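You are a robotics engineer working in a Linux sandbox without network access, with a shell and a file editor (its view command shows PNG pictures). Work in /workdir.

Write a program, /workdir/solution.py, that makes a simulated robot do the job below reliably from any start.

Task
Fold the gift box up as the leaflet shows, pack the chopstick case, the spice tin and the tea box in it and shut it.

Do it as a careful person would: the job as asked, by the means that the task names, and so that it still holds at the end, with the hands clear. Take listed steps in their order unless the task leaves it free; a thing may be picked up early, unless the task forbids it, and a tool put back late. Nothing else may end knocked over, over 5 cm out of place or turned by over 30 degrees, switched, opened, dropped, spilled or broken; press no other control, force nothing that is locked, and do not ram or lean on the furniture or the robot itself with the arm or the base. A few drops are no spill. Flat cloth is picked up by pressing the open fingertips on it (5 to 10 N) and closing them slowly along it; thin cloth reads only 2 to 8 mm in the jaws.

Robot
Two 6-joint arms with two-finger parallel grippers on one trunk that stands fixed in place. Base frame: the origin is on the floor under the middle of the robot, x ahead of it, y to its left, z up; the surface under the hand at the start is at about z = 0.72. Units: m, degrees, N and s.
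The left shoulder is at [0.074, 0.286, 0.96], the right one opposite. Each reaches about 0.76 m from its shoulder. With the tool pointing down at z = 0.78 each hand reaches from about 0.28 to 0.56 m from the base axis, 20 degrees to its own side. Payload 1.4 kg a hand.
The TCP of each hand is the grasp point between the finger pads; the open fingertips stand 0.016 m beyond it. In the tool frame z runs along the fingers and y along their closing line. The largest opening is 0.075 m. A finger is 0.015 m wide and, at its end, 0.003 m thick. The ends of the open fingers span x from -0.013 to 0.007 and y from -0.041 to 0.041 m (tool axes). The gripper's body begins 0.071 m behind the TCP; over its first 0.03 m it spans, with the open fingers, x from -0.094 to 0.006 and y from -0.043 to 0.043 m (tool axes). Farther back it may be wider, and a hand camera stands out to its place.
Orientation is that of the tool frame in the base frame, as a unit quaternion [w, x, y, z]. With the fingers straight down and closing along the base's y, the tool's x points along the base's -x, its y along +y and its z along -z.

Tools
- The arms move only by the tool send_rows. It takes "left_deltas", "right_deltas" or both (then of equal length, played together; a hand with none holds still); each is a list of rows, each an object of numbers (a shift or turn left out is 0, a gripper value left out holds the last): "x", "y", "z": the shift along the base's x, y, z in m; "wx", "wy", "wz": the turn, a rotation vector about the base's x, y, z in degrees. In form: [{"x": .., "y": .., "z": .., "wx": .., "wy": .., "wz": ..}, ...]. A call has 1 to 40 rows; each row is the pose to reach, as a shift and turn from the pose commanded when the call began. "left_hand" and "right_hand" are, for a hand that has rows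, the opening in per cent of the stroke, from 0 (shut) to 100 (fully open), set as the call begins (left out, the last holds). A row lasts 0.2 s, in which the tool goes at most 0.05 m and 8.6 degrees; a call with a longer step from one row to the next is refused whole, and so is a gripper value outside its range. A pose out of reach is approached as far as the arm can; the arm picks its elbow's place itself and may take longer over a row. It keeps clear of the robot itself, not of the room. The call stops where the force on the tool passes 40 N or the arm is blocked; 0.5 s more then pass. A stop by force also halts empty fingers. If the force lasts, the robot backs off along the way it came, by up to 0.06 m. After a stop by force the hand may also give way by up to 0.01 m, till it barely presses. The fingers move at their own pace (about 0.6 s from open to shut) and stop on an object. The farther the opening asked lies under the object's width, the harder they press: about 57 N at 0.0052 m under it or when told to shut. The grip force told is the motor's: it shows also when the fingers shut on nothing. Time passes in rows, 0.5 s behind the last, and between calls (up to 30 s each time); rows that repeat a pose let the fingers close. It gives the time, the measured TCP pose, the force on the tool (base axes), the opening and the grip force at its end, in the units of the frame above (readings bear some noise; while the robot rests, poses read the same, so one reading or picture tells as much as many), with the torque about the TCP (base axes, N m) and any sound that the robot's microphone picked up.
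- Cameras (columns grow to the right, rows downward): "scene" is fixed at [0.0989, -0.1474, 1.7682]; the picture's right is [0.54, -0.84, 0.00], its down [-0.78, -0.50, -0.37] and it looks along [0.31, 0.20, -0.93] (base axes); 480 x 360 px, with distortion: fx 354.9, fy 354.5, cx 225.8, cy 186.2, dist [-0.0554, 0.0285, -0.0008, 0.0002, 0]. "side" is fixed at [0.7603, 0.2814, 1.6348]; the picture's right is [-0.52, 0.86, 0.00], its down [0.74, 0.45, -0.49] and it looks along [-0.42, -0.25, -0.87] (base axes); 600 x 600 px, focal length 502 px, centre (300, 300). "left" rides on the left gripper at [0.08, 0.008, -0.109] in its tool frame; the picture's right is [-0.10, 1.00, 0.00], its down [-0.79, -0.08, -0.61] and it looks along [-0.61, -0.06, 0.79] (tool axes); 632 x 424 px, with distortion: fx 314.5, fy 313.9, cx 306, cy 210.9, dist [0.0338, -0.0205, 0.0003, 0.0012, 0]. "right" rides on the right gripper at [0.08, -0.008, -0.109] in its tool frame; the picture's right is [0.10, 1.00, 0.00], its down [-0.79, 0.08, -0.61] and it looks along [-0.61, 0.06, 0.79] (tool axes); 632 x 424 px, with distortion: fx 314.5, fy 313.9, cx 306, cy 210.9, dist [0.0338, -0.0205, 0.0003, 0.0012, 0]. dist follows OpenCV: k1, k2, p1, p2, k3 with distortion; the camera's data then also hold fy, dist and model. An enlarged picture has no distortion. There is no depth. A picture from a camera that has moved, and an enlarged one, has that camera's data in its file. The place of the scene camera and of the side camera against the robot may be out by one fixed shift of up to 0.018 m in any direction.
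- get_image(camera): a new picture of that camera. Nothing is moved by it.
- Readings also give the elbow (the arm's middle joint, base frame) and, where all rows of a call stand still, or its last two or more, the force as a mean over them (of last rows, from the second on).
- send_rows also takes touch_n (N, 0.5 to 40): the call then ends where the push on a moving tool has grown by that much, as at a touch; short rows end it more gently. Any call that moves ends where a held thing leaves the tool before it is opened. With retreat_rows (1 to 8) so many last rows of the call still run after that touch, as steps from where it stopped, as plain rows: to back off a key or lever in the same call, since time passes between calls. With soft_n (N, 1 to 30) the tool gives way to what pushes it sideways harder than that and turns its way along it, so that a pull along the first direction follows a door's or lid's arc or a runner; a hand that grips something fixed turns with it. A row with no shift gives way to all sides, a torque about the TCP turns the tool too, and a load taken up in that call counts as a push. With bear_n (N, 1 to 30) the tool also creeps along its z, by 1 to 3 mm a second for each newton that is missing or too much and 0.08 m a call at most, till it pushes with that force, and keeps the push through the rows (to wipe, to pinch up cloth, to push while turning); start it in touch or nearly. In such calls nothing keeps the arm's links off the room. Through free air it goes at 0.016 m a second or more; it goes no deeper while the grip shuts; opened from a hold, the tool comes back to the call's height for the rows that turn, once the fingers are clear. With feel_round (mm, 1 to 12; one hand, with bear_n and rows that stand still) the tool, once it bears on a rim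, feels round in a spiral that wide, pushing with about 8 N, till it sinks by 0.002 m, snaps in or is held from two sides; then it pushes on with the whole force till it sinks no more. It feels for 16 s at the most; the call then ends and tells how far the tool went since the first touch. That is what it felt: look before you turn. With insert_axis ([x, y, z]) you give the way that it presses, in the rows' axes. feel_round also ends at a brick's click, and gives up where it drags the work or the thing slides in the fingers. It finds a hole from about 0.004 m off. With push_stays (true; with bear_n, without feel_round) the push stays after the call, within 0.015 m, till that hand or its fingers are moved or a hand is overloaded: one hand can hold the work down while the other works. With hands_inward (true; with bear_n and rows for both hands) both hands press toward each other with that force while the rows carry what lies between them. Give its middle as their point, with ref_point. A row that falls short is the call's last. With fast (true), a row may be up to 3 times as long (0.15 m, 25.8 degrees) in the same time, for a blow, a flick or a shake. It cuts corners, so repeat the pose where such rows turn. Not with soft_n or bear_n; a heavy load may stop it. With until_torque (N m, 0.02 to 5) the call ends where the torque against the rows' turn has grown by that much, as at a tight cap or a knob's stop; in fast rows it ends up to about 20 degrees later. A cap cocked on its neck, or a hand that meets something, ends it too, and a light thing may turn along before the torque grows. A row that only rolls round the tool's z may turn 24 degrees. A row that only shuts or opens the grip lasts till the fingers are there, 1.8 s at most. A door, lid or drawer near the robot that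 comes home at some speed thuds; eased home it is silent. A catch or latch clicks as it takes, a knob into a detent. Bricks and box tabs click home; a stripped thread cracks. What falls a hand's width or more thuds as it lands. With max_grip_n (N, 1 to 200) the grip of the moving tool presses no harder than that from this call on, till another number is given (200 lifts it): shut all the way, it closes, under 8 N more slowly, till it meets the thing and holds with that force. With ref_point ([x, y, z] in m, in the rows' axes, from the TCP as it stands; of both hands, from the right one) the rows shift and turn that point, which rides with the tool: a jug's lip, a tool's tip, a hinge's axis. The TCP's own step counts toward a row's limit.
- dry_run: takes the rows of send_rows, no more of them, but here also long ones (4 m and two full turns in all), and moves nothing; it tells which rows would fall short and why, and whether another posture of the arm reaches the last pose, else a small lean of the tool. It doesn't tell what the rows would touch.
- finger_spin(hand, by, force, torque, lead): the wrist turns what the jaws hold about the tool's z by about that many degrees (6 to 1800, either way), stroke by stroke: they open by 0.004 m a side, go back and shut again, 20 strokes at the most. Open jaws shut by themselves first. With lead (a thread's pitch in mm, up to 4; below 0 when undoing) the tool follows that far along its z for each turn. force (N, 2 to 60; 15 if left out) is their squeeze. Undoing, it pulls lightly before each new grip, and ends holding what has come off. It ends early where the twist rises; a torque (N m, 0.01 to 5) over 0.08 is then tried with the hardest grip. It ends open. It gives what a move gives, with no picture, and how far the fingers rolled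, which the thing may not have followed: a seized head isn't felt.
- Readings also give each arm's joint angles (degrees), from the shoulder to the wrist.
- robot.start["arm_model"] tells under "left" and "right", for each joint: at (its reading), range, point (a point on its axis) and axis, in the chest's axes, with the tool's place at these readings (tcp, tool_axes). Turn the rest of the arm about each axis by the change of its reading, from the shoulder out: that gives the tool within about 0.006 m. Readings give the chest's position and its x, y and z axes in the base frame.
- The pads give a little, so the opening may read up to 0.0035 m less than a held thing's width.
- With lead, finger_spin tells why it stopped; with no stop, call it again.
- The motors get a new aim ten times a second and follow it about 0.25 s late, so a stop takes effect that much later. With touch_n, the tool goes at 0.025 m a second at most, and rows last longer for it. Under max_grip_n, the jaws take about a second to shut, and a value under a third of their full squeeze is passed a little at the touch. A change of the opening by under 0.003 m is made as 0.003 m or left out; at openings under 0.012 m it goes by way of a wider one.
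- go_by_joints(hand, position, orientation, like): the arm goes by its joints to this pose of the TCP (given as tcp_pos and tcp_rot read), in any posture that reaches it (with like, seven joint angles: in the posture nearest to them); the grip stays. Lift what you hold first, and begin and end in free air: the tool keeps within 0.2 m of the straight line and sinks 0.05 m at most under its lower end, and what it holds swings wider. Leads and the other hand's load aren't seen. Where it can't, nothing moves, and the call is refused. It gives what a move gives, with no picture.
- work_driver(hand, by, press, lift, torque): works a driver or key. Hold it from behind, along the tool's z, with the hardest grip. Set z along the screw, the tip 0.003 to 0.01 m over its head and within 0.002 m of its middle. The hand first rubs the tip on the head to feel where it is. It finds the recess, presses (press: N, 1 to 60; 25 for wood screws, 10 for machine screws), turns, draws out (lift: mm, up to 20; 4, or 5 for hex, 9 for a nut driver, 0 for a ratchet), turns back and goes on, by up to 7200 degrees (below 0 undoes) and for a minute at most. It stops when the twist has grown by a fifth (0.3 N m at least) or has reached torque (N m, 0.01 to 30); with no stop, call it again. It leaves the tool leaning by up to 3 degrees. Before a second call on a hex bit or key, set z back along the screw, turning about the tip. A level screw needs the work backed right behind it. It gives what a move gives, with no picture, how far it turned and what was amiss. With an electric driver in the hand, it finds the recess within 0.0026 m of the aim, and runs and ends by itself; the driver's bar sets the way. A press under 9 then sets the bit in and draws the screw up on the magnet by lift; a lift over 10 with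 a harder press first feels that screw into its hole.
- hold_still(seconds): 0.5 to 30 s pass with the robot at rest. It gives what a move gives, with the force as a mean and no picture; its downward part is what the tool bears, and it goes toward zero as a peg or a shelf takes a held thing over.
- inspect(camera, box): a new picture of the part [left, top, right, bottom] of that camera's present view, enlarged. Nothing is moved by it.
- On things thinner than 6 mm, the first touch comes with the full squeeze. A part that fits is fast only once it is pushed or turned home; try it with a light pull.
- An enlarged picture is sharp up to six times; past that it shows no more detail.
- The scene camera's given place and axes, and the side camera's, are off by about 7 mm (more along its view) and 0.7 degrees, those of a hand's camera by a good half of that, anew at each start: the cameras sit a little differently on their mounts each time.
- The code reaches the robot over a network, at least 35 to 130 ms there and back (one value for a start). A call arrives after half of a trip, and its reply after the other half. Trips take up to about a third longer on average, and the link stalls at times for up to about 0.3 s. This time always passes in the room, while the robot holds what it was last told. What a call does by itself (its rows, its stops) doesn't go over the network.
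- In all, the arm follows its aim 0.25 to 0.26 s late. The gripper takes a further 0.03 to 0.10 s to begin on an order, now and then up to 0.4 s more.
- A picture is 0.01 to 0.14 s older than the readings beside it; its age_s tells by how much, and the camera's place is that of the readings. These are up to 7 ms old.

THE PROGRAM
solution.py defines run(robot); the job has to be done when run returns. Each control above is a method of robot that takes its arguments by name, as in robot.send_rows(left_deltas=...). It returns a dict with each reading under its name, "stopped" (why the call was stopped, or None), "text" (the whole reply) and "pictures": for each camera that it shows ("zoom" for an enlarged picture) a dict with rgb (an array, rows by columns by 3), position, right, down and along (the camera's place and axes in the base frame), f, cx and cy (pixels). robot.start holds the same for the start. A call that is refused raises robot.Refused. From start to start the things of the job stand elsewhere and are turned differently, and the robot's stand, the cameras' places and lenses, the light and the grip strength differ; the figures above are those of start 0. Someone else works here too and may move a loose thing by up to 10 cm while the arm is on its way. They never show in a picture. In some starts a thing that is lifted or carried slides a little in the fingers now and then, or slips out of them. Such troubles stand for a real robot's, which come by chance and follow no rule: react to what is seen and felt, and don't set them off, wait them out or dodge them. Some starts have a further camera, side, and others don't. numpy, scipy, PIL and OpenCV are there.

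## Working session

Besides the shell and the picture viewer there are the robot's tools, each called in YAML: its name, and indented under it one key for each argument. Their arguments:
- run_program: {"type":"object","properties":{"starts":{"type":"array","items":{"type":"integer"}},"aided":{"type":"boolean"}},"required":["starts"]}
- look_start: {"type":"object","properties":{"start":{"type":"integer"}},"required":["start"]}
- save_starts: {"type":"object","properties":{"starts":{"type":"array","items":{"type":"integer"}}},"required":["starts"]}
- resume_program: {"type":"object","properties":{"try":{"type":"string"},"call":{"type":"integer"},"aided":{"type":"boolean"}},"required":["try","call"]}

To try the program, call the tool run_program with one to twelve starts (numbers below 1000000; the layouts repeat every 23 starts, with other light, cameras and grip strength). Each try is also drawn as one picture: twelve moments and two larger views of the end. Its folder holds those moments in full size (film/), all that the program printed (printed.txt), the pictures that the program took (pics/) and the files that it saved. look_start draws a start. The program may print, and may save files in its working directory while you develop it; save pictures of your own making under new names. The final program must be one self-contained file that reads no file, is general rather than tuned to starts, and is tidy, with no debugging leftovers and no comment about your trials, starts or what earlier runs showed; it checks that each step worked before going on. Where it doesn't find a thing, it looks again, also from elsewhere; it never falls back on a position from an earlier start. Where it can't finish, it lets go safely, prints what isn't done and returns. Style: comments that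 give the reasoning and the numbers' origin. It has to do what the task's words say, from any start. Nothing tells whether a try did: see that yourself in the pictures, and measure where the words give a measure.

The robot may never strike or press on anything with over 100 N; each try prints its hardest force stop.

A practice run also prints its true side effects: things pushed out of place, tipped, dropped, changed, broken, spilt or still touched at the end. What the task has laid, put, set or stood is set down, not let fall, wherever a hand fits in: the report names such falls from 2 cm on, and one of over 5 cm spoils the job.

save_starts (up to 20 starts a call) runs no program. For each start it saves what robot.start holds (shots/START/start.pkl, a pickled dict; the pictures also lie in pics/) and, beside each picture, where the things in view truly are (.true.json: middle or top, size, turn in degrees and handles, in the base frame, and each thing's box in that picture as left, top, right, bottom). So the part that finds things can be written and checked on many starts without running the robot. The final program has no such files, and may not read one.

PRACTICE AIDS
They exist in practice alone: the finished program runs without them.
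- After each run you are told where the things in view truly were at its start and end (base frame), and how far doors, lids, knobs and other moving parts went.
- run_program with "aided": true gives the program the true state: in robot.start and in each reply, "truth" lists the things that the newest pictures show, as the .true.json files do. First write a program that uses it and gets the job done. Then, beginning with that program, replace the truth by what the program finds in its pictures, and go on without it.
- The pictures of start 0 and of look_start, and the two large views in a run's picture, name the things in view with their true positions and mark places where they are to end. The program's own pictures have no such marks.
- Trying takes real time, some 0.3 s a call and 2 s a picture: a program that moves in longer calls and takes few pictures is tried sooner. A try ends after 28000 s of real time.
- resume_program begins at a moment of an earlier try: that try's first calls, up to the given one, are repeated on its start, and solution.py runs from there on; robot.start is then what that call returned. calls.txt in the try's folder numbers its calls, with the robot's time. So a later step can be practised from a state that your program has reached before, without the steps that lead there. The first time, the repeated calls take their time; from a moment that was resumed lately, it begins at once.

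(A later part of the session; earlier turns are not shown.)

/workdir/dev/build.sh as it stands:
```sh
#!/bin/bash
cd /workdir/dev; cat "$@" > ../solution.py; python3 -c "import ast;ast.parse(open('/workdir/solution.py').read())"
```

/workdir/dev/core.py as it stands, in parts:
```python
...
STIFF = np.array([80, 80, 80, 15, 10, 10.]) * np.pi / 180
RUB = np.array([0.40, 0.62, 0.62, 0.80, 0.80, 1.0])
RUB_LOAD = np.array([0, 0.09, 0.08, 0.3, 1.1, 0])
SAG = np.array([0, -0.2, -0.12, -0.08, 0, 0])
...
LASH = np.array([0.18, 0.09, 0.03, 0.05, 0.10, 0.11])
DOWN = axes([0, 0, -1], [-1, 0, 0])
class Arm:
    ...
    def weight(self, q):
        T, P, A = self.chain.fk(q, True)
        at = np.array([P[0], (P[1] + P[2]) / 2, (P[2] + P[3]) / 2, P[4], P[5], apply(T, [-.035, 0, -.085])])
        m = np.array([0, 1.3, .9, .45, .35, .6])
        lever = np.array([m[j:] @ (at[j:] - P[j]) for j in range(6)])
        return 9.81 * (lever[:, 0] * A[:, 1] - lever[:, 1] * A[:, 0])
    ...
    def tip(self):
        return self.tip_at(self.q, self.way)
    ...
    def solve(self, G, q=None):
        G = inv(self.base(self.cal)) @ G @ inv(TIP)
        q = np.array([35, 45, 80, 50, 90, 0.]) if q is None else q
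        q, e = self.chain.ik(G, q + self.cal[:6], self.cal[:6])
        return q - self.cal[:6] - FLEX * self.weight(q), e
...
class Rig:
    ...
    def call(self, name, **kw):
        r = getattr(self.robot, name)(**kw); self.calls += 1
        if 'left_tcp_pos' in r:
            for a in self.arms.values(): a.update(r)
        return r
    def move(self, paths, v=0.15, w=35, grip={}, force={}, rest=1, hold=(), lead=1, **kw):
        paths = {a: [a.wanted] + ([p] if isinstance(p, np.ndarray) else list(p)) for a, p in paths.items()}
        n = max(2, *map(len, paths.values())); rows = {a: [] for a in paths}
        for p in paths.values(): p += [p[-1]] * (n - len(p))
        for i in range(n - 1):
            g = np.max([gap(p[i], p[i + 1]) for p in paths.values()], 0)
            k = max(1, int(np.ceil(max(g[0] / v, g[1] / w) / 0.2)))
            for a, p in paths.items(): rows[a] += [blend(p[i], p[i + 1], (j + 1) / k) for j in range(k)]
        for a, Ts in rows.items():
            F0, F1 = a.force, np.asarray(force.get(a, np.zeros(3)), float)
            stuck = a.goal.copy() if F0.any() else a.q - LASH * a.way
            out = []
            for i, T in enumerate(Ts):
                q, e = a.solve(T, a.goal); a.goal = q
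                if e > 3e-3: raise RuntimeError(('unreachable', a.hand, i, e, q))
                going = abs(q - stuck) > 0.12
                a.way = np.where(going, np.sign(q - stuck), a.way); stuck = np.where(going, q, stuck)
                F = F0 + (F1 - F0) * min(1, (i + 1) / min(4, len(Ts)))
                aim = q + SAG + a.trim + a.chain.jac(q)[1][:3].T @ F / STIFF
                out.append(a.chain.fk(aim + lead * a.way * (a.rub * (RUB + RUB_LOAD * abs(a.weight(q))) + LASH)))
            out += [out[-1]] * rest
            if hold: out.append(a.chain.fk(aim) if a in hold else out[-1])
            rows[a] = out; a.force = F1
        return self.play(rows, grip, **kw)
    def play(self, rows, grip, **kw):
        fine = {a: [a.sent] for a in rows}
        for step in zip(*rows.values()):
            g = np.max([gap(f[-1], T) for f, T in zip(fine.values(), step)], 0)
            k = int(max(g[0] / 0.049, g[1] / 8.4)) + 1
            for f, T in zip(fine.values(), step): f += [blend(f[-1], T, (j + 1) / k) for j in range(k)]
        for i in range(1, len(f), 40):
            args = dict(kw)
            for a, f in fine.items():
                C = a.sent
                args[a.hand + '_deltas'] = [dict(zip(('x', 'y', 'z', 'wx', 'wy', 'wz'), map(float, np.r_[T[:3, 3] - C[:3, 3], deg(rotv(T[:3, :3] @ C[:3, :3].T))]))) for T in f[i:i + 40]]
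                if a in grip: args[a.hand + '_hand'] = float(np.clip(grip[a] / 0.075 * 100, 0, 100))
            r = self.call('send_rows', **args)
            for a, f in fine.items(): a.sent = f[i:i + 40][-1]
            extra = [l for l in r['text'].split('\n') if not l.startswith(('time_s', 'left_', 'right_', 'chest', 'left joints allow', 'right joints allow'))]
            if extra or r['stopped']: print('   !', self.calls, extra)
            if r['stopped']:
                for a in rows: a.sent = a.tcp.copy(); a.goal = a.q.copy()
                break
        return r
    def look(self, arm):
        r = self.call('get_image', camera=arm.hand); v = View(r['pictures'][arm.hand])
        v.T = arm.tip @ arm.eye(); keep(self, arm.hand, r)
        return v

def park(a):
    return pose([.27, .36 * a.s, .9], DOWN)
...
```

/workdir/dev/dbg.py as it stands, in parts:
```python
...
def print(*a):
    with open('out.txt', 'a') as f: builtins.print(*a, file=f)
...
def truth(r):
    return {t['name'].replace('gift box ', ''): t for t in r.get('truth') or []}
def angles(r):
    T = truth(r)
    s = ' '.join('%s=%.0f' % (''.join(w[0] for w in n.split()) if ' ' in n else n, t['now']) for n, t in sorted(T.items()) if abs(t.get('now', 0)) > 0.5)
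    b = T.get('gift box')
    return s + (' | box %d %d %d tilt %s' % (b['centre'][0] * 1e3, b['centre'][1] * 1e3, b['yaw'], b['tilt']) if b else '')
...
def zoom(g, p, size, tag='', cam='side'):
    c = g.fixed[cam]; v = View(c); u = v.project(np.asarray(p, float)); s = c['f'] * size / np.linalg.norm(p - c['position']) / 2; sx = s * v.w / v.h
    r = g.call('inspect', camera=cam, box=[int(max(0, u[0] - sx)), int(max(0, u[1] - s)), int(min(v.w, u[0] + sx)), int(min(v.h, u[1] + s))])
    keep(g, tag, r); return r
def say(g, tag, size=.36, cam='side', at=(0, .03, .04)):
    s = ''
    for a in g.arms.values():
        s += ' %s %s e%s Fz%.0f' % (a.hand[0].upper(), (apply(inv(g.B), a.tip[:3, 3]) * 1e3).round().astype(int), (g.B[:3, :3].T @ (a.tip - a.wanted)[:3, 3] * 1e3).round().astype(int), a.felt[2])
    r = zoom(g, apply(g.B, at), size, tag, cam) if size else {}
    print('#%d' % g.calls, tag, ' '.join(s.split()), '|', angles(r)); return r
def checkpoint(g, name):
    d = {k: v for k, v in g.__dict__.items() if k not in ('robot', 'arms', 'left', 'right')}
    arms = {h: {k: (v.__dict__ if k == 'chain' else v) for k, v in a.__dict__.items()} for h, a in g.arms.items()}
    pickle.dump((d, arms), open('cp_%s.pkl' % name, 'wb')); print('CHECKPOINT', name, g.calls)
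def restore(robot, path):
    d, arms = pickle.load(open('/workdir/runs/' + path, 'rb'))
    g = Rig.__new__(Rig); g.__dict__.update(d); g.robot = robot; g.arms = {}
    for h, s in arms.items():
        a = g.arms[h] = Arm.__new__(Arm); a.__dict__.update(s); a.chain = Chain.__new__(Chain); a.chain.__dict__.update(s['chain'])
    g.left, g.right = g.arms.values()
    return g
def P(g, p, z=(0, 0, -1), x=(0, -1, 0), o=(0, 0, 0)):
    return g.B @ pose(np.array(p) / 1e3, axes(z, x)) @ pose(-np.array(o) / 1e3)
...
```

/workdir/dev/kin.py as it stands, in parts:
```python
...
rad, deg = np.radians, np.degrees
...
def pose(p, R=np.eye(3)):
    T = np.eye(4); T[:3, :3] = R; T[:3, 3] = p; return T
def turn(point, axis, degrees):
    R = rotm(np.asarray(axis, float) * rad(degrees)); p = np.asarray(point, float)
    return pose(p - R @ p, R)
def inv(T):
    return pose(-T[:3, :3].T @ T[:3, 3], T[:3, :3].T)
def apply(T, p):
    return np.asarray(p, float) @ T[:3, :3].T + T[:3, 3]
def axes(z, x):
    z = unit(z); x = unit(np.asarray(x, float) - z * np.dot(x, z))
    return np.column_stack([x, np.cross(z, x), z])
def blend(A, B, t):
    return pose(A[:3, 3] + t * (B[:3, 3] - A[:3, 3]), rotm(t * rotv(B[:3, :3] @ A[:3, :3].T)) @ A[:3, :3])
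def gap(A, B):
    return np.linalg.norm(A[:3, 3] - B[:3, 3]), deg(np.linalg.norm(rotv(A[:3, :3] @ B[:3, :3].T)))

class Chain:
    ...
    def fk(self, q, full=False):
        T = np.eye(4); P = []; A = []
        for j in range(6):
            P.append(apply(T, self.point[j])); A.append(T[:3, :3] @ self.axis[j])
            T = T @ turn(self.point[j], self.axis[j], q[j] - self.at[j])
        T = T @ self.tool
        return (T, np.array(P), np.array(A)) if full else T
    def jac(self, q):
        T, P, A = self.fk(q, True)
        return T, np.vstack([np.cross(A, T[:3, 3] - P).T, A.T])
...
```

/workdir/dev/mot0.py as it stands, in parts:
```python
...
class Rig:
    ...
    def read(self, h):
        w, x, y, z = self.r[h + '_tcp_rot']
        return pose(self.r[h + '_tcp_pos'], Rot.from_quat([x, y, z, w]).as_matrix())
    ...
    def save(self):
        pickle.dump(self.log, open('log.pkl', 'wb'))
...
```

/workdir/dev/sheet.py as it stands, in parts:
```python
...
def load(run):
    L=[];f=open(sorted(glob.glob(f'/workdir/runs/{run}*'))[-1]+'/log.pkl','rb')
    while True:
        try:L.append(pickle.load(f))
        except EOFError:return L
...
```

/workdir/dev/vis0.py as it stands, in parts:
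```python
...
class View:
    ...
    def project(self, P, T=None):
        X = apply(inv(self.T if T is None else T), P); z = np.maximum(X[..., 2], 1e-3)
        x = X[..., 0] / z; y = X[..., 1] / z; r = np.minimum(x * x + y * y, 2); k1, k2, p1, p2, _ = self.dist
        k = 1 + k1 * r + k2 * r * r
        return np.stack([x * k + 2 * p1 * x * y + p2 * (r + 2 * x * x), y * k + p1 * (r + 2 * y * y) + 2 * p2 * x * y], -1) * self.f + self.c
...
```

View /workdir/dev/t.png

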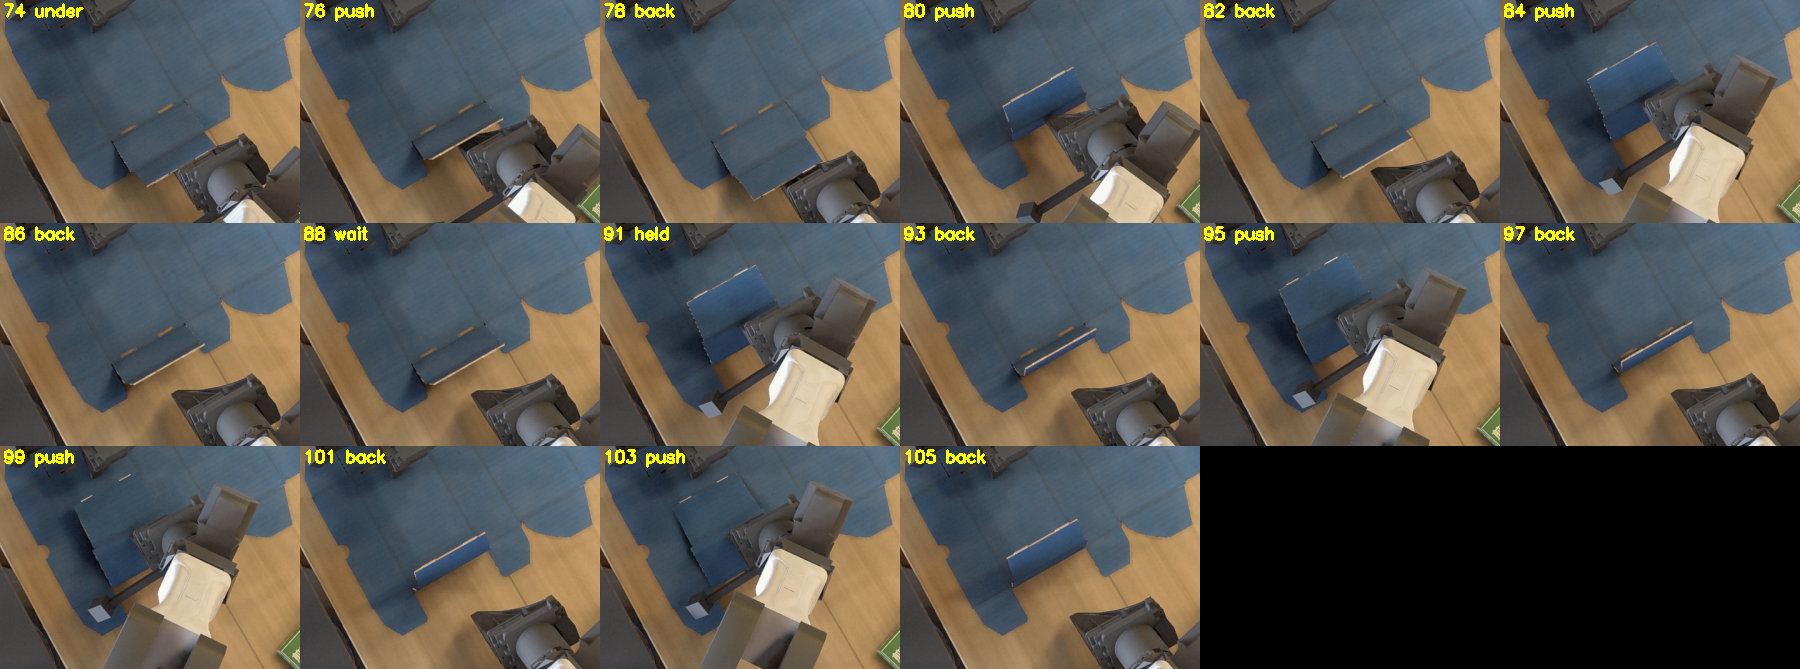

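```bash
cd /workdir
cat > dev/e5.py <<'E'
def run(robot):
    g = restore(robot, '018_start4/cp_a.pkl'); L, R = g.left, g.right
    F = lambda *f: g.B[:3, :3] @ f
    def m(tag):
        r = zoom(g, apply(g.B, (.1, 0, .03)), .3, tag, 'scene'); T = truth(r)
        print(tag, [T[n]['now'] if n in T else None for n in ('right outer wall', 'right wall top', 'right inner wall')], angles(r)[-22:])
    def arc(an, r=50): return P(g, (95 + r * np.cos(rad(an)) + 4 * np.sin(rad(an)), 0, max(4, r * np.sin(rad(an)) - 4 * np.cos(rad(an)))), (-1 if an < 100 else -.6, 0, -1))
    for t in (0.5, 4, 8, 16, 30, 30):
        g.move({R: [arc(a) for a in np.arange(80, 171, 15)]}, v=.1); g.call('hold_still', seconds=t)
        g.move({R: [arc(a) for a in np.arange(155, 79, -15)]}, v=.1); m('back %s' % t)
    Q = lambda x, z: P(g, (x, 0, z), (-.2, 0, -1))
    g.move({L: pose([0, 0, .01]) @ L.wanted}); g.move({L: [P(g, (-80, 0, z), (.9, 0, -1)) for z in (15, 4)]}); g.move({L: L.wanted}, force={L: F(0, 0, -12)})
    g.move({R: [Q(130, 150), Q(0, 130), Q(0, 70)]}); m('inside')
    for p in ((60, 100), (100, 100), (140, 80), (165, 50), (165, 25), (145, 6)):
        g.move({R: [Q(70, 90), Q(*p)]}, v=.1); m('out'); g.move({R: [Q(70, 90), Q(0, 70)]}, v=.1); m('free')
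    g.move({R: Q(0, 170), L: pose([0, 0, .02]) @ L.wanted})
    g.move({R: pose([.42, -.15, .92], DOWN), L: pose([.42, .25, .95], DOWN)})
    for x in ((-1, 0, 0), (0, -1, 0)):
        g.move({R: pose([.42, -.15, .92], axes([0, 0, -1], x)), L: pose([.40, .12, 1.04], axes([-.6, -1, 0], [-1, 0, 0]))}); g.look(L)
E
dev/build.sh kin.py vis0.py core.py dbg.py e5.py
```

```text
(no output)
```

resume_program:
  try: "018_start4"
  call: 105
  aided: true

```text
start 4: the program crashed; ended at 337 s after 54 calls; force stops 0; side effects: none; picture: runs/019_start4/film.png
truly, at the start (base frame, m): gift box middle [0.332, 0.069, 0.721], turned -90.0 degrees; chopstick case middle [0.431, 0.337, 0.728], turned 170.0 degrees; gift box inside top [0.336, 0.069, 0.722], turned -90.0 degrees; spice tin middle [0.288, -0.252, 0.729], turned 9.0 degrees; tea box middle [0.471, -0.228, 0.729], turned 17.0 degrees; gift box right inner wall middle [0.332, -0.119, 0.721], turned to 0.0 degrees (shut 90.0, open 0.0); gift box right wall top middle [0.332, -0.087, 0.721], turned to 0.0 degrees (shut 90.0, open 0.0); gift box right outer wall middle [0.332, -0.053, 0.721], turned to -0.0 degrees (shut 90.0, open 0.0); gift box left outer wall middle [0.333, 0.191, 0.721], turned to -0.0 degrees (shut 90.0, open 0.0); gift box left back ear middle [0.418, 0.182, 0.721], turned to 0.0 degrees (shut 90.0, open 0.0); gift box back wall middle [0.419, 0.068, 0.721], turned to -0.0 degrees (shut 90.0, open 0.0); gift box right front ear middle [0.247, -0.044, 0.721], turned to -0.0 degrees (shut 90.0, open 0.0); gift box left wall top middle [0.333, 0.224, 0.721], turned to 0.0 degrees (shut 90.0, open 0.0); gift box right back ear middle [0.417, -0.045, 0.721], turned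 to 0.0 degrees (shut 90.0, open 0.0); gift box left front ear middle [0.247, 0.182, 0.721], turned to -0.0 degrees (shut 90.0, open 0.0); gift box front wall middle [0.246, 0.069, 0.721], turned to 0.0 degrees (shut 90.0, open 0.0)
truly, at the end (base frame, m): gift box middle [0.333, 0.057, 0.721], turned -90.0 degrees; chopstick case middle [0.431, 0.337, 0.728], turned 170.0 degrees; gift box inside top [0.337, 0.057, 0.722], turned -90.0 degrees; spice tin middle [0.288, -0.252, 0.729], turned 9.0 degrees; tea box middle [0.471, -0.228, 0.729], turned 17.0 degrees; gift box left outer wall middle [0.334, 0.179, 0.721], turned to -0.0 degrees (shut 90.0, open 0.0); gift box left wall top middle [0.334, 0.212, 0.721], turned to 0.0 degrees (shut 90.0, open 0.0); gift box left front ear middle [0.248, 0.17, 0.721], turned to 0.1 degrees (shut 90.0, open 0.0); gift box left inner wall middle [0.334, 0.245, 0.721], turned to 0.0 degrees (shut 90.0, open 0.0); gift box left back ear middle [0.419, 0.17, 0.721], turned to 0.1 degrees (shut 90.0, open 0.0); gift box front wall middle [0.247, 0.057, 0.721], turned to 0.0 degrees (shut 90.0, open 0.0); gift box back wall middle [0.421, 0.057, 0.721], turned to -0.0 degrees (shut 90.0, open 0.0); gift box left lid wing middle [0.508, 0.162, 0.721], turned to 0.1 degrees (shut 90.0, open 0.0); gift box lid middle [0.506, 0.056, 0.721], turned to 0.0 degrees (shut 90.0, open 0.0); gift box right outer wall middle [0.333, -0.061, 0.737], turned to 31.6 degrees (shut 90.0, open 0.0); gift box right wall top middle [0.333, -0.089, 0.755], turned to -1.3 degrees (shut 90.0, open 0.0)
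truly, parts that move: gift box right inner wall turns from 90 (shut) to 0 (open) degrees: 0 at the start, 0 to 25.1 on the way, 18.2 at the end; gift box right wall top turns from 90 (shut) to 0 (open) degrees: 0 at the start, -1.4 to 2.3 on the way, -1.3 at the end; gift box right outer wall turns from 90 (shut) to 0 (open) degrees: -0 at the start, -0 to 168.6 on the way, 31.6 at the end; gift box left outer wall turns from 90 (shut) to 0 (open) degrees: -0 at the start, -0 to -0 on the way, -0 at the end; gift box left back ear turns from 90 (shut) to 0 (open) degrees: 0 at the start, 0 to 0.1 on the way, 0.1 at the end; gift box back wall turns from 90 (shut) to 0 (open) degrees: -0 at the start, -0 to -0 on the way, -0 at the end; gift box right front ear turns from 90 (shut) to 0 (open) degrees: -0 at the start, -0 to -0 on the way, -0 at the end; gift box left wall top turns from 90 (shut) to 0 (open) degrees: 0 at the start, 0 to 0 on the way, 0 at the end
Traceback (most recent call last):
  File "solution.py", line 381, in run
    g.move({R: pose([.42, -.15, .92], DOWN), L: pose([.42, .25, .95], DOWN)})
    ~~~~~~^^^^^^^^^^^^^^^^^^^^^^^^^^^^^^^^^^^^^^^^^^^^^^^^^^^^^^^^^^^^^^^^^^^
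  File "solution.py", line 238, in move
    if e > 3e-3: raise RuntimeError(('unreachable', a.hand, i, e, q))
                 ^^^^^^^^^^^^^^^^^^^^^^^^^^^^^^^^^^^^^^^^^^^^^^^^^^^^
RuntimeError: ('unreachable', 'left', 8, np.float64(0.00401145083990817), array([ 7.9, 35.4, 61.5, 87.9, 92.6,  7.3]))
```

```bash
cd /workdir && dev/last 2 900 left
```

```text
019_start4
back 0.5 [97.0, 0.2, 21.9]  box 334 56 -90 tilt 0
back 4 [102.6, 0.2, 21.9]  box 334 56 -90 tilt 0
back 8 [103.9, 0.2, 21.9]  box 334 56 -90 tilt 0
back 16 [104.2, 0.1, 21.6]  box 334 56 -90 tilt 0
back 30 [104.2, 0.1, 21.6]  box 334 56 -90 tilt 0
back 30 [104.2, 0.1, 21.6]  box 334 56 -90 tilt 0
inside [104.2, 0.1, 21.6]  box 334 56 -90 tilt 0
out [87.0, 0.1, 21.5]  box 334 56 -90 tilt 0
free [87.0, 0.1, 21.5]  box 334 56 -90 tilt 0
out [74.6, -0.1, 21.2]  box 334 56 -90 tilt 0
free [81.6, -0.1, 21.2]  box 334 56 -90 tilt 0
out [54.8, -1.0, 18.8]  box 334 56 -90 tilt 0
free [80.7, -1.0, 18.8]  box 334 56 -90 tilt 0
out [34.0, -1.4, 17.8]  box 334 56 -90 tilt 0
free [61.7, -1.4, 17.8]  box 334 56 -90 tilt 0
out [20.1, -1.3, 18.1]  box 334 56 -90 tilt 0
free [45.9, -1.3, 18.1]  box 334 56 -90 tilt 0
out [7.1, -1.3, 18.2]  box 334 56 -90 tilt 0
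free [31.5, -1.3, None]  box 334 56 -90 tilt 0Traceback (most recent call last):
  File "/workdir/dev/sheet.py", line 18, in <module>
    ims=[];L=[l for l in L if ok(l)];H=int(W*max(l['pic']['rgb'].shape[0]/l['pic']['rgb'].shape[1] for l in L))
                                             ~~~^^^^^^^^^^^^^^^^^^^^^^^^^^^^^^^^^^^^^^^^^^^^^^^^^^^^^^^^^^^^^^
ValueError: max() iterable argument is empty
```

View /workdir/dev/t.png

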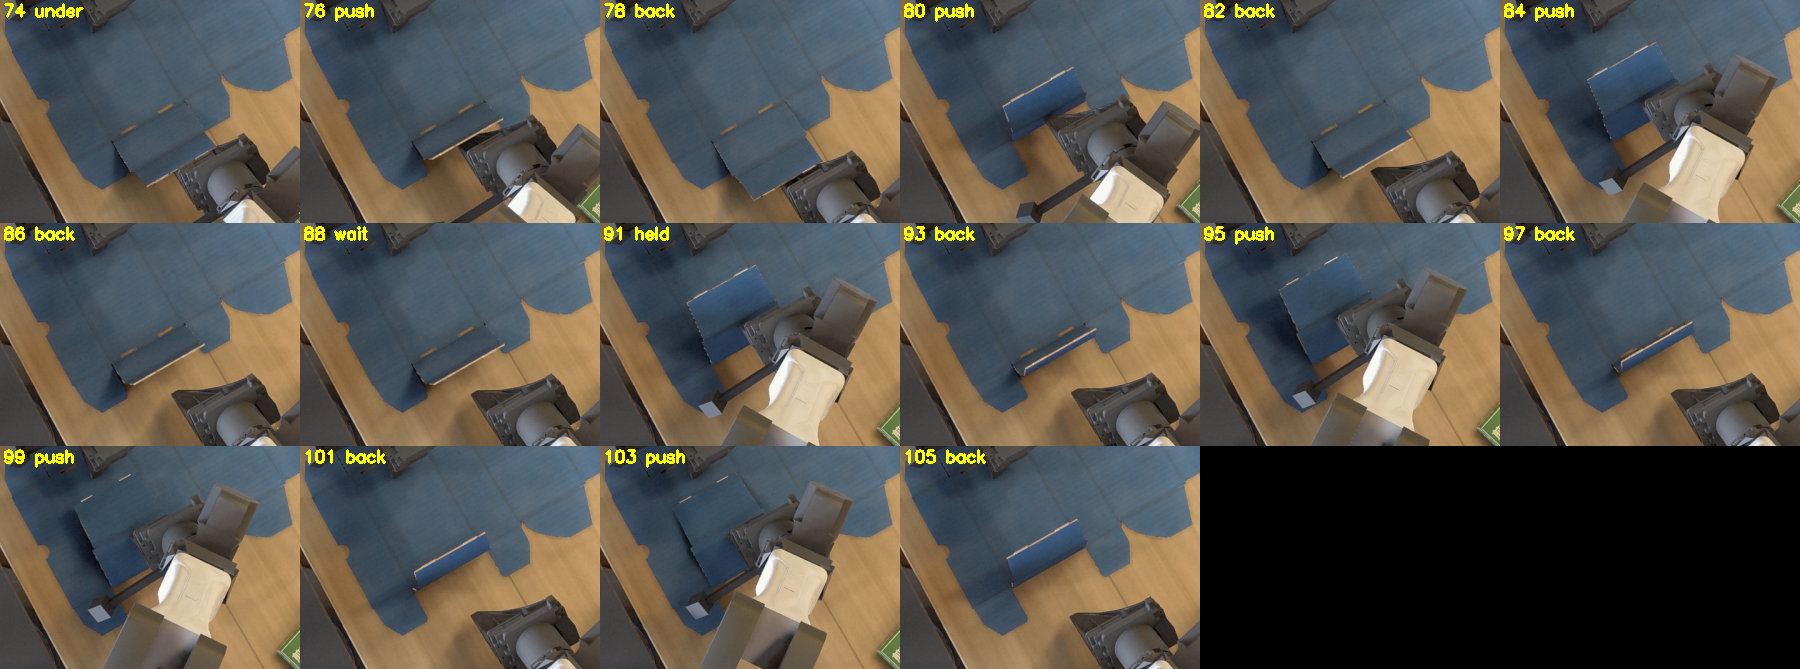

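```bash
cd /workdir
cat > dev/e6.py <<'E'
def run(robot):
    g = restore(robot, '006_start4/cp_cal.pkl'); L, R = g.left, g.right
    for x, w in (((-1, 0, 0), 0), ((0, -1, 0), 0), ((0, -1, 0), .075)):
        g.move({R: pose([.40, -.13, .84], axes([0, 0, -1], x)), L: pose([.41, .03, .92], axes([0, -1, -.85], [0, 0, -1]))}, grip={R: w, L: .075}, rest=2); g.look(L)
    g.move({R: park(R), L: park(L)}, grip={L: 0, R: 0})
    F = lambda *f: np.array(f, float)
    A = {L: P(g, (-170, 0, 3), (.3, 0, -1)), R: P(g, (170, 0, 3), (-.3, 0, -1))}
    g.move({a: pose([0, 0, .03]) @ T for a, T in A.items()}); g.move(A, v=.05)
    f = {L: F(0, 0, -4), R: F(0, 0, -4)}
    g.move(A, force=f); say(g, 'press', .6, 'scene')
    g.move({a: pose([0.04, -.07, 0]) @ T for a, T in A.items()}, force=f, v=.08); say(g, 'shift', .6, 'scene')
    c = g.B[:3, 3] + [.04, -.07, 0]
    g.move({a: [turn(c, [0, 0, 1], t) @ a.wanted for t in (10, 20, 30)] for a in A}, force=f, v=.08); say(g, 'turn', .6, 'scene')
    g.move({a: pose([0, 0, .03]) @ a.wanted for a in A}); say(g, 'off', .6, 'scene')
E
dev/build.sh kin.py vis0.py core.py dbg.py e6.py
```

```text
(no output)
```

resume_program:
  try: "006_start4"
  call: 47
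  aided: true

```text
start 4: the program ran to its end; ended at 88 s after 17 calls; force stops 0; side effects: none; picture: runs/020_start4/film.png
truly, at the start (base frame, m): gift box middle [0.332, 0.069, 0.721], turned -90.0 degrees; chopstick case middle [0.431, 0.337, 0.728], turned 170.0 degrees; gift box inside top [0.336, 0.069, 0.722], turned -90.0 degrees; spice tin middle [0.288, -0.252, 0.729], turned 9.0 degrees; tea box middle [0.471, -0.228, 0.729], turned 17.0 degrees; gift box right inner wall middle [0.332, -0.119, 0.721], turned to 0.0 degrees (shut 90.0, open 0.0); gift box right wall top middle [0.332, -0.087, 0.721], turned to 0.0 degrees (shut 90.0, open 0.0); gift box right outer wall middle [0.332, -0.053, 0.721], turned to -0.0 degrees (shut 90.0, open 0.0); gift box left outer wall middle [0.333, 0.191, 0.721], turned to -0.0 degrees (shut 90.0, open 0.0); gift box left back ear middle [0.418, 0.182, 0.721], turned to 0.0 degrees (shut 90.0, open 0.0); gift box back wall middle [0.419, 0.068, 0.721], turned to -0.0 degrees (shut 90.0, open 0.0); gift box right front ear middle [0.247, -0.044, 0.721], turned to -0.0 degrees (shut 90.0, open 0.0); gift box left wall top middle [0.333, 0.224, 0.721], turned to 0.0 degrees (shut 90.0, open 0.0); gift box right back ear middle [0.417, -0.045, 0.721], turned to 0.0 degrees (shut 90.0, open 0.0); gift box left front ear middle [0.247, 0.182, 0.721], turned to -0.0 degrees (shut 90.0, open 0.0); gift box front wall middle [0.246, 0.069, 0.721], turned to 0.0 degrees (shut 90.0, open 0.0)
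truly, at the end (base frame, m): gift box middle [0.356, 0.007, 0.721], turned -72.0 degrees; chopstick case middle [0.431, 0.337, 0.728], turned 170.0 degrees; gift box inside top [0.36, 0.009, 0.722], turned -72.0 degrees; spice tin middle [0.288, -0.252, 0.729], turned 9.0 degrees; tea box middle [0.471, -0.228, 0.729], turned 17.0 degrees; gift box left wall top middle [0.308, 0.155, 0.721], turned to -0.0 degrees (shut 90.0, open 0.0); gift box left inner wall middle [0.298, 0.186, 0.721], turned to 0.0 degrees (shut 90.0, open 0.0); gift box left outer wall middle [0.319, 0.123, 0.721], turned to -0.0 degrees (shut 90.0, open 0.0); gift box right inner wall middle [0.415, -0.171, 0.721], turned to 0.0 degrees (shut 90.0, open 0.0); gift box right wall top middle [0.404, -0.14, 0.721], turned to -0.0 degrees (shut 90.0, open 0.0); gift box left front ear middle [0.24, 0.089, 0.721], turned to 0.0 degrees (shut 90.0, open 0.0); gift box right back ear middle [0.473, -0.074, 0.721], turned to 0.0 degrees (shut 90.0, open 0.0); gift box right outer wall middle [0.394, -0.109, 0.721], turned to -0.0 degrees (shut 90.0, open 0.0); gift box left back ear middle [0.402, 0.141, 0.721], turned to 0.0 degrees (shut 90.0, open 0.0); gift box right lid wing middle [0.555, -0.039, 0.721], turned to 0.0 degrees (shut 90.0, open 0.0); gift box right front ear middle [0.31, -0.127, 0.721], turned to 0.0 degrees (shut 90.0, open 0.0)
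truly, parts that move: gift box right inner wall turns from 90 (shut) to 0 (open) degrees: 0 at the start, 0 to 0 on the way, 0 at the end; gift box right wall top turns from 90 (shut) to 0 (open) degrees: 0 at the start, 0 to 0 on the way, -0 at the end; gift box right outer wall turns from 90 (shut) to 0 (open) degrees: -0 at the start, -0 to -0 on the way, -0 at the end; gift box left outer wall turns from 90 (shut) to 0 (open) degrees: -0 at the start, -0 to -0 on the way, -0 at the end; gift box left back ear turns from 90 (shut) to 0 (open) degrees: 0 at the start, 0 to 0 on the way, 0 at the end; gift box back wall turns from 90 (shut) to 0 (open) degrees: -0 at the start, -0 to -0 on the way, -0 at the end; gift box right front ear turns from 90 (shut) to 0 (open) degrees: -0 at the start, -0 to -0 on the way, 0 at the end; gift box left wall top turns from 90 (shut) to 0 (open) degrees: 0 at the start, -0.1 to 0 on the way, -0 at the end
```

```bash
cd /workdir && dev/last && cd dev && cat > hand0.py <<'E'
exec(open('kin.py').read()+open('vis0.py').read())
from sheet import load
from PIL import Image
L=[l for l in load('020') if l['tag']=='left']; ims=[]
for l,ax in zip(L,(0,1,1)):
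    v=View(l['pic']); v.T=l['arms']['left']['tip']@l['arms']['left']['eye']; T=l['arms']['right']['tip']
    u,z=np.meshgrid(np.arange(-150,150,.5),np.arange(-300,20,.5)); P=np.zeros(u.shape+(3,)); P[...,ax]=u; P[...,2]=z
    if ax==1: P[...,0]=-60
    uv=v.project(apply(T,P/1e3)).astype('f4'); im=cv2.remap(v.rgb,uv[...,0],uv[...,1],cv2.INTER_CUBIC); im=(255*(im/255)**.6).astype('u1')
    for k in range(0,641,100):
        im[k:k+1,::3]=(0,255,0); im[::3,k:k+1]=(0,255,0); cv2.putText(im,str(k//2-300),(2,k-2),0,.45,(255,255,0),1); cv2.putText(im,str(k//2-150),(k+2,635),0,.45,(255,255,0),1)
    ims.append(im)
Image.fromarray(np.hstack(ims)).save('t.png')
E
python3 hand0.py
```

```text
020_start4
#58 press L [-169 0 1] e[ 1 -1 -2] Fz6 R [171 -2 0] e[ 1 -2 -3] Fz3 |  | box 332 69 -90 tilt 0
#60 shift L [-113 30 1] e[-13 -10 -2] Fz7 R [238 34 1] e[-2 -6 -2] Fz3 |  | box 356 17 -91 tilt 0
#62 turn L [-84 -43 2] e[-7 1 -1] Fz2 R [222 119 0] e[ 4 -6 -3] Fz5 |  | box 356 7 -72 tilt 0
#64 off L [-80 -37 35] e[-3 7 1] Fz-3 R [218 130 36] e[1 6 3] Fz-2 |  | box 356 7 -72 tilt 0
```

View /workdir/dev/t.png

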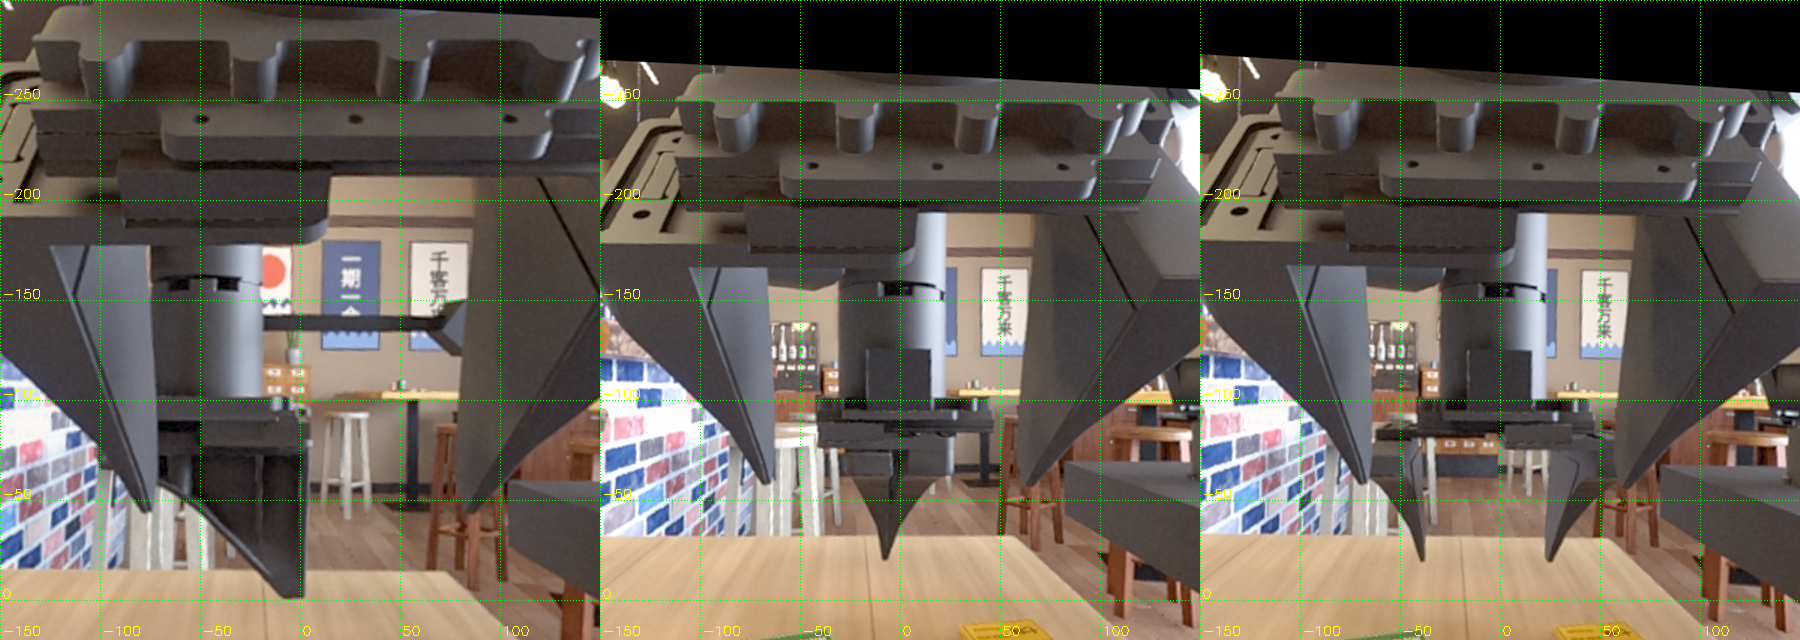

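```bash
cd /workdir
cat > dev/e6.py <<'E'
def run(robot):
    g = restore(robot, '006_start4/cp_cal.pkl'); L, R = g.left, g.right
    F = lambda *f: np.array(f, float)
    Q = lambda x, z=2: P(g, (x, 0, z), (-.3, 0, -1))
    H = lambda z: P(g, (-170, 0, z), (.3, 0, -1))
    g.move({L: H(30), R: Q(0, 30)}); g.move({R: Q(0)}, v=.05)
    for pin in (0, 1):
        if pin: g.move({L: H(2)}, v=.05); g.move({L: H(2)}, force={L: F(0, 0, -28)})
        for n in (6, 14):
            f = {R: F(0, 0, -n)}; g.move({R: Q(0)}, force=f)
            for x in (25, 50, 75, 50, 25, 0, -25, -50):
                g.move({R: Q(x)}, force=f, v=.05); r = zoom(g, apply(g.B, (0, 0, 0)), .6, '', 'scene') if not pin and x in (75, -50) else {}
                print(pin, n, x, (apply(inv(g.B), R.tip[:3, 3]) * 1e3), g.B[:3, :3].T @ R.felt, angles(r))
E
dev/build.sh kin.py vis0.py core.py dbg.py e6.py
```

```text
(no output)
```

resume_program:
  try: "006_start4"
  call: 47
  aided: true

```text
start 4: the program ran to its end; ended at 120 s after 44 calls; force stops 0; side effects: gift box is still touched; gift box left inner is still touched; picture: runs/021_start4/film.png
truly, at the start (base frame, m): gift box middle [0.332, 0.069, 0.721], turned -90.0 degrees; chopstick case middle [0.431, 0.337, 0.728], turned 170.0 degrees; gift box inside top [0.336, 0.069, 0.722], turned -90.0 degrees; spice tin middle [0.288, -0.252, 0.729], turned 9.0 degrees; tea box middle [0.471, -0.228, 0.729], turned 17.0 degrees; gift box right inner wall middle [0.332, -0.119, 0.721], turned to 0.0 degrees (shut 90.0, open 0.0); gift box right wall top middle [0.332, -0.087, 0.721], turned to 0.0 degrees (shut 90.0, open 0.0); gift box right outer wall middle [0.332, -0.053, 0.721], turned to -0.0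 degrees (shut 90.0, open 0.0); gift box left outer wall middle [0.333, 0.191, 0.721], turned to -0.0 degrees (shut 90.0, open 0.0); gift box left back ear middle [0.418, 0.182, 0.721], turned to 0.0 degrees (shut 90.0, open 0.0); gift box back wall middle [0.419, 0.068, 0.721], turned to -0.0 degrees (shut 90.0, open 0.0); gift box right front ear middle [0.247, -0.044, 0.721], turned to -0.0 degrees (shut 90.0, open 0.0); gift box left wall top middle [0.333, 0.224, 0.721], turned to 0.0 degrees (shut 90.0, open 0.0); gift box right back ear middle [0.417, -0.045, 0.721], turned to 0.0 degrees (shut 90.0, open 0.0); gift box left front ear middle [0.247, 0.182, 0.721], turned to -0.0 degrees (shut 90.0, open 0.0); gift box front wall middle [0.246, 0.069, 0.721], turned to 0.0 degrees (shut 90.0, open 0.0)
truly, at the end (base frame, m): gift box middle [0.328, 0.048, 0.721], turned -86.0 degrees; chopstick case middle [0.431, 0.337, 0.728], turned 170.0 degrees; gift box inside top [0.332, 0.048, 0.722], turned -86.0 degrees; spice tin middle [0.288, -0.252, 0.729], turned 9.0 degrees; tea box middle [0.471, -0.228, 0.729], turned 17.0 degrees; gift box left inner wall middle [0.314, 0.236, 0.721], turned to 0.2 degrees (shut 90.0, open 0.0); gift box left wall top middle [0.316, 0.203, 0.721], turned to -0.2 degrees (shut 90.0, open 0.0); gift box left outer wall middle [0.319, 0.17, 0.721], turned to -0.0 degrees (shut 90.0, open 0.0); gift box right outer wall middle [0.336, -0.074, 0.721], turned to 0.0 degrees (shut 90.0, open 0.0); gift box back wall middle [0.415, 0.054, 0.721], turned to 0.0 degrees (shut 90.0, open 0.0); gift box front wall middle [0.241, 0.042, 0.721], turned to 0.0 degrees (shut 90.0, open 0.0); gift box left back ear middle [0.405, 0.167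, 0.721], turned to 0.0 degrees (shut 90.0, open 0.0); gift box right back ear middle [0.421, -0.059, 0.721], turned to 0.0 degrees (shut 90.0, open 0.0); gift box right front ear middle [0.251, -0.071, 0.721], turned to 0.1 degrees (shut 90.0, open 0.0); gift box right wall top middle [0.339, -0.107, 0.721], turned to -0.0 degrees (shut 90.0, open 0.0); gift box left front ear middle [0.234, 0.155, 0.721], turned to 0.0 degrees (shut 90.0, open 0.0)
truly, parts that move: gift box right inner wall turns from 90 (shut) to 0 (open) degrees: 0 at the start, 0 to 0 on the way, 0 at the end; gift box right wall top turns from 90 (shut) to 0 (open) degrees: 0 at the start, 0 to 0 on the way, -0 at the end; gift box right outer wall turns from 90 (shut) to 0 (open) degrees: -0 at the start, -0 to -0 on the way, 0 at the end; gift box left outer wall turns from 90 (shut) to 0 (open) degrees: -0 at the start, -0 to -0 on the way, -0 at the end; gift box left back ear turns from 90 (shut) to 0 (open) degrees: 0 at the start, 0 to 0 on the way, 0 at the end; gift box back wall turns from 90 (shut) to 0 (open) degrees: -0 at the start, -0 to -0 on the way, 0 at the end; gift box right front ear turns from 90 (shut) to 0 (open) degrees: -0 at the start, -0 to 0.1 on the way, 0.1 at the end; gift box left wall top turns from 90 (shut) to 0 (open) degrees: 0 at the start, -0.2 to 0 on the way, -0.2 at the end
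```

```bash
cd /workdir && dev/last
```

```text
021_start4
0 6 25 [19.9 -1.6 -0.4] [-5.6  3.8  2.4] 
0 6 50 [44.5 -1.1  0.4] [-4.9  2.5  1.3] 
0 6 75 [69.8 -1.7  0.2] [-5.4  4.2 -0.5]  | box 329 16 -87 tilt 0
0 6 50 [67.9 -1.8  0.2] [ 7.3 -3.4 11.1] 
0 6 25 [48.9 -1.8 -0.1] [ 7.2 -2.1 10.3] 
0 6 0 [23.5 -1.2 -0.6] [ 7.1 -2.  11.2] 
0 6 -25 [-1.5  0.2 -0.5] [ 7.9 -3.  10.7] 
0 6 -50 [-27.3   1.2  -0.2] [ 9.5 -3.5 10.3]  | box 332 102 -89 tilt 0
0 14 25 [12.6  0.4 -1.8] [-7.1  2.1  4.8] 
0 14 50 [37.7  1.3 -1.6] [-6.6  2.5  6.1] 
0 14 75 [63.3  1.1 -1.6] [-7.   2.6  6.3]  | box 330 23 -86 tilt 0
0 14 50 [60.4  1.6 -1.4] [ 5.8 -1.  15.4] 
0 14 25 [58.9  1.9 -1.6] [ 9.   0.3 20.4] 
0 14 0 [56.9  0.6 -2.4] [11.4 -0.1 23.4] 
0 14 -25 [47.3  0.6 -2.2] [11.   1.2 23. ] 
0 14 -50 [31.9 -1.4 -2.7] [12.7  1.  22.5]  | box 328 47 -86 tilt 0
1 6 25 [33.4 -0.4 -0.4] [-2.4  3.1  4. ] 
1 6 50 [41.4  0.8  0.3] [-6.7  3.8  0.2] 
1 6 75 [65.8  0.4 -0.2] [-6.   3.3 -0.1] 
1 6 50 [63.3 -0.3 -0.1] [ 5.9 -2.8  9.2] 
1 6 25 [61.9 -0.9 -0.9] [10.5 -2.  13.1] 
1 6 0 [60.  -0.7 -0.7] [14.6 -1.1 16.5] 
1 6 -25 [59.1  0.  -0.9] [17.4 -1.6 17.7] 
1 6 -50 [58.  -0.8 -1.9] [19.3 -0.  18.4] 
1 14 25 [61.2 -2.5 -1.7] [ 1.6  3.7 15.9] 
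1 14 50 [63.5 -1.3 -1.5] [-0.8  3.4 12. ] 
1 14 75 [66.3 -0.5 -1.4] [-5.   2.5  7.9] 
1 14 50 [63.5 -0.5 -1.1] [ 5.3 -1.7 16.5] 
1 14 25 [62.4 -1.3 -2.1] [ 9.1  0.1 20.8] 
1 14 0 [60.3 -1.5 -2. ] [12.1 -0.2 24.2] 
1 14 -25 [58.9 -1.4 -2.4] [14.4  1.1 25.8] 
1 14 -50 [57.9 -1.3 -2.7] [16.3  1.4 26.9] 
```

```bash
cd /workdir
python3 - <<'E'
s=open('dev/core.py').read()
a=s.index("    def move(self"); b=s.index("    def play(self")
s=s[:a]+'''    def move(self, paths, v=0.18, w=40, grip={}, rest=1, least=1, **kw):
        def marks(path):
            return [m if isinstance(m, tuple) else (m, np.zeros(3)) for m in (path if isinstance(path, list) else [path])]
        paths = {a: [(a.wanted, a.force)] + marks(p) for a, p in paths.items()}
        n = max(2, *map(len, paths.values())); rows = {a: [] for a in paths}
        for p in paths.values(): p += [p[-1]] * (n - len(p))
        for i in range(n - 1):
            g = np.max([(*gap(p[i][0], p[i + 1][0]), np.linalg.norm(p[i][1] - p[i + 1][1])) for p in paths.values()], 0)
            k = max(least, int(np.ceil(max(g / [v, w, 25]) / 0.2)))
            for a, p in paths.items():
                (A, F), (B, G) = p[i:i + 2]
                rows[a] += [(blend(A, B, t), F + t * (G - F)) for t in np.arange(1, k + 1) / k]
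        for a, Ts in rows.items():
            stuck = a.goal.copy() if a.force.any() else a.q - LASH * a.way
            out = []
            for i, (T, F) in enumerate(Ts):
                q, e = a.solve(T, a.goal); a.goal = q
                if e > 3e-3: raise RuntimeError(('unreachable', a.hand, i, e, q))
                going = abs(q - stuck) > 0.12
                a.way = np.where(going, np.sign(q - stuck), a.way); stuck = np.where(going, q, stuck)
                aim = q + SAG + a.chain.jac(q)[1][:3].T @ F / STIFF
                out.append(a.chain.fk(aim + a.way * (RUB + RUB_LOAD * abs(a.weight(q)) + LASH)))
            rows[a] = out + [out[-1]] * rest; a.force = F
        return self.play(rows, grip, **kw)
'''+s[b:]
open('dev/core.py','w').write(s)
E
cat > dev/e6.py <<'E'
def run(robot):
    g = restore(robot, '006_start4/cp_cal.pkl'); L, R = g.left, g.right
    F = lambda *f: np.array(f, float)
    Q = lambda z: P(g, (0, 70, z), x=(-.5, -1, 0), o=(-2, 0, 0))
    g.move({R: Q(40)}, grip={R: .075}); g.move({R: [Q(2), (Q(2), F(0, 0, -14))]}, v=.06); say(g, 'press', .6, 'scene')
    g.move({R: [(R.wanted, F(0, -6, -14)), (pose([0, -.03, 0]) @ R.wanted, F(0, -6, -14)), (pose([0, -.03, 0]) @ R.wanted, F(0, 0, -14))]}, v=.06); say(g, 'shift', .6, 'scene')
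    c = apply(R.wanted, [-.002, 0, 0])
    for k in range(3):
        g.move({R: [(turn(c, [0, 0, 1], t) @ R.wanted, F(0, 0, -14)) for t in (10, 20, 30)]}); say(g, 'turn', .6, 'scene')
    g.move({R: [R.wanted, pose([0, 0, .03]) @ R.wanted]}); say(g, 'off', .6, 'scene')
    checkpoint(g, 'a')
E
dev/build.sh kin.py vis0.py core.py dbg.py e6.py
```

```text
(no output)
```

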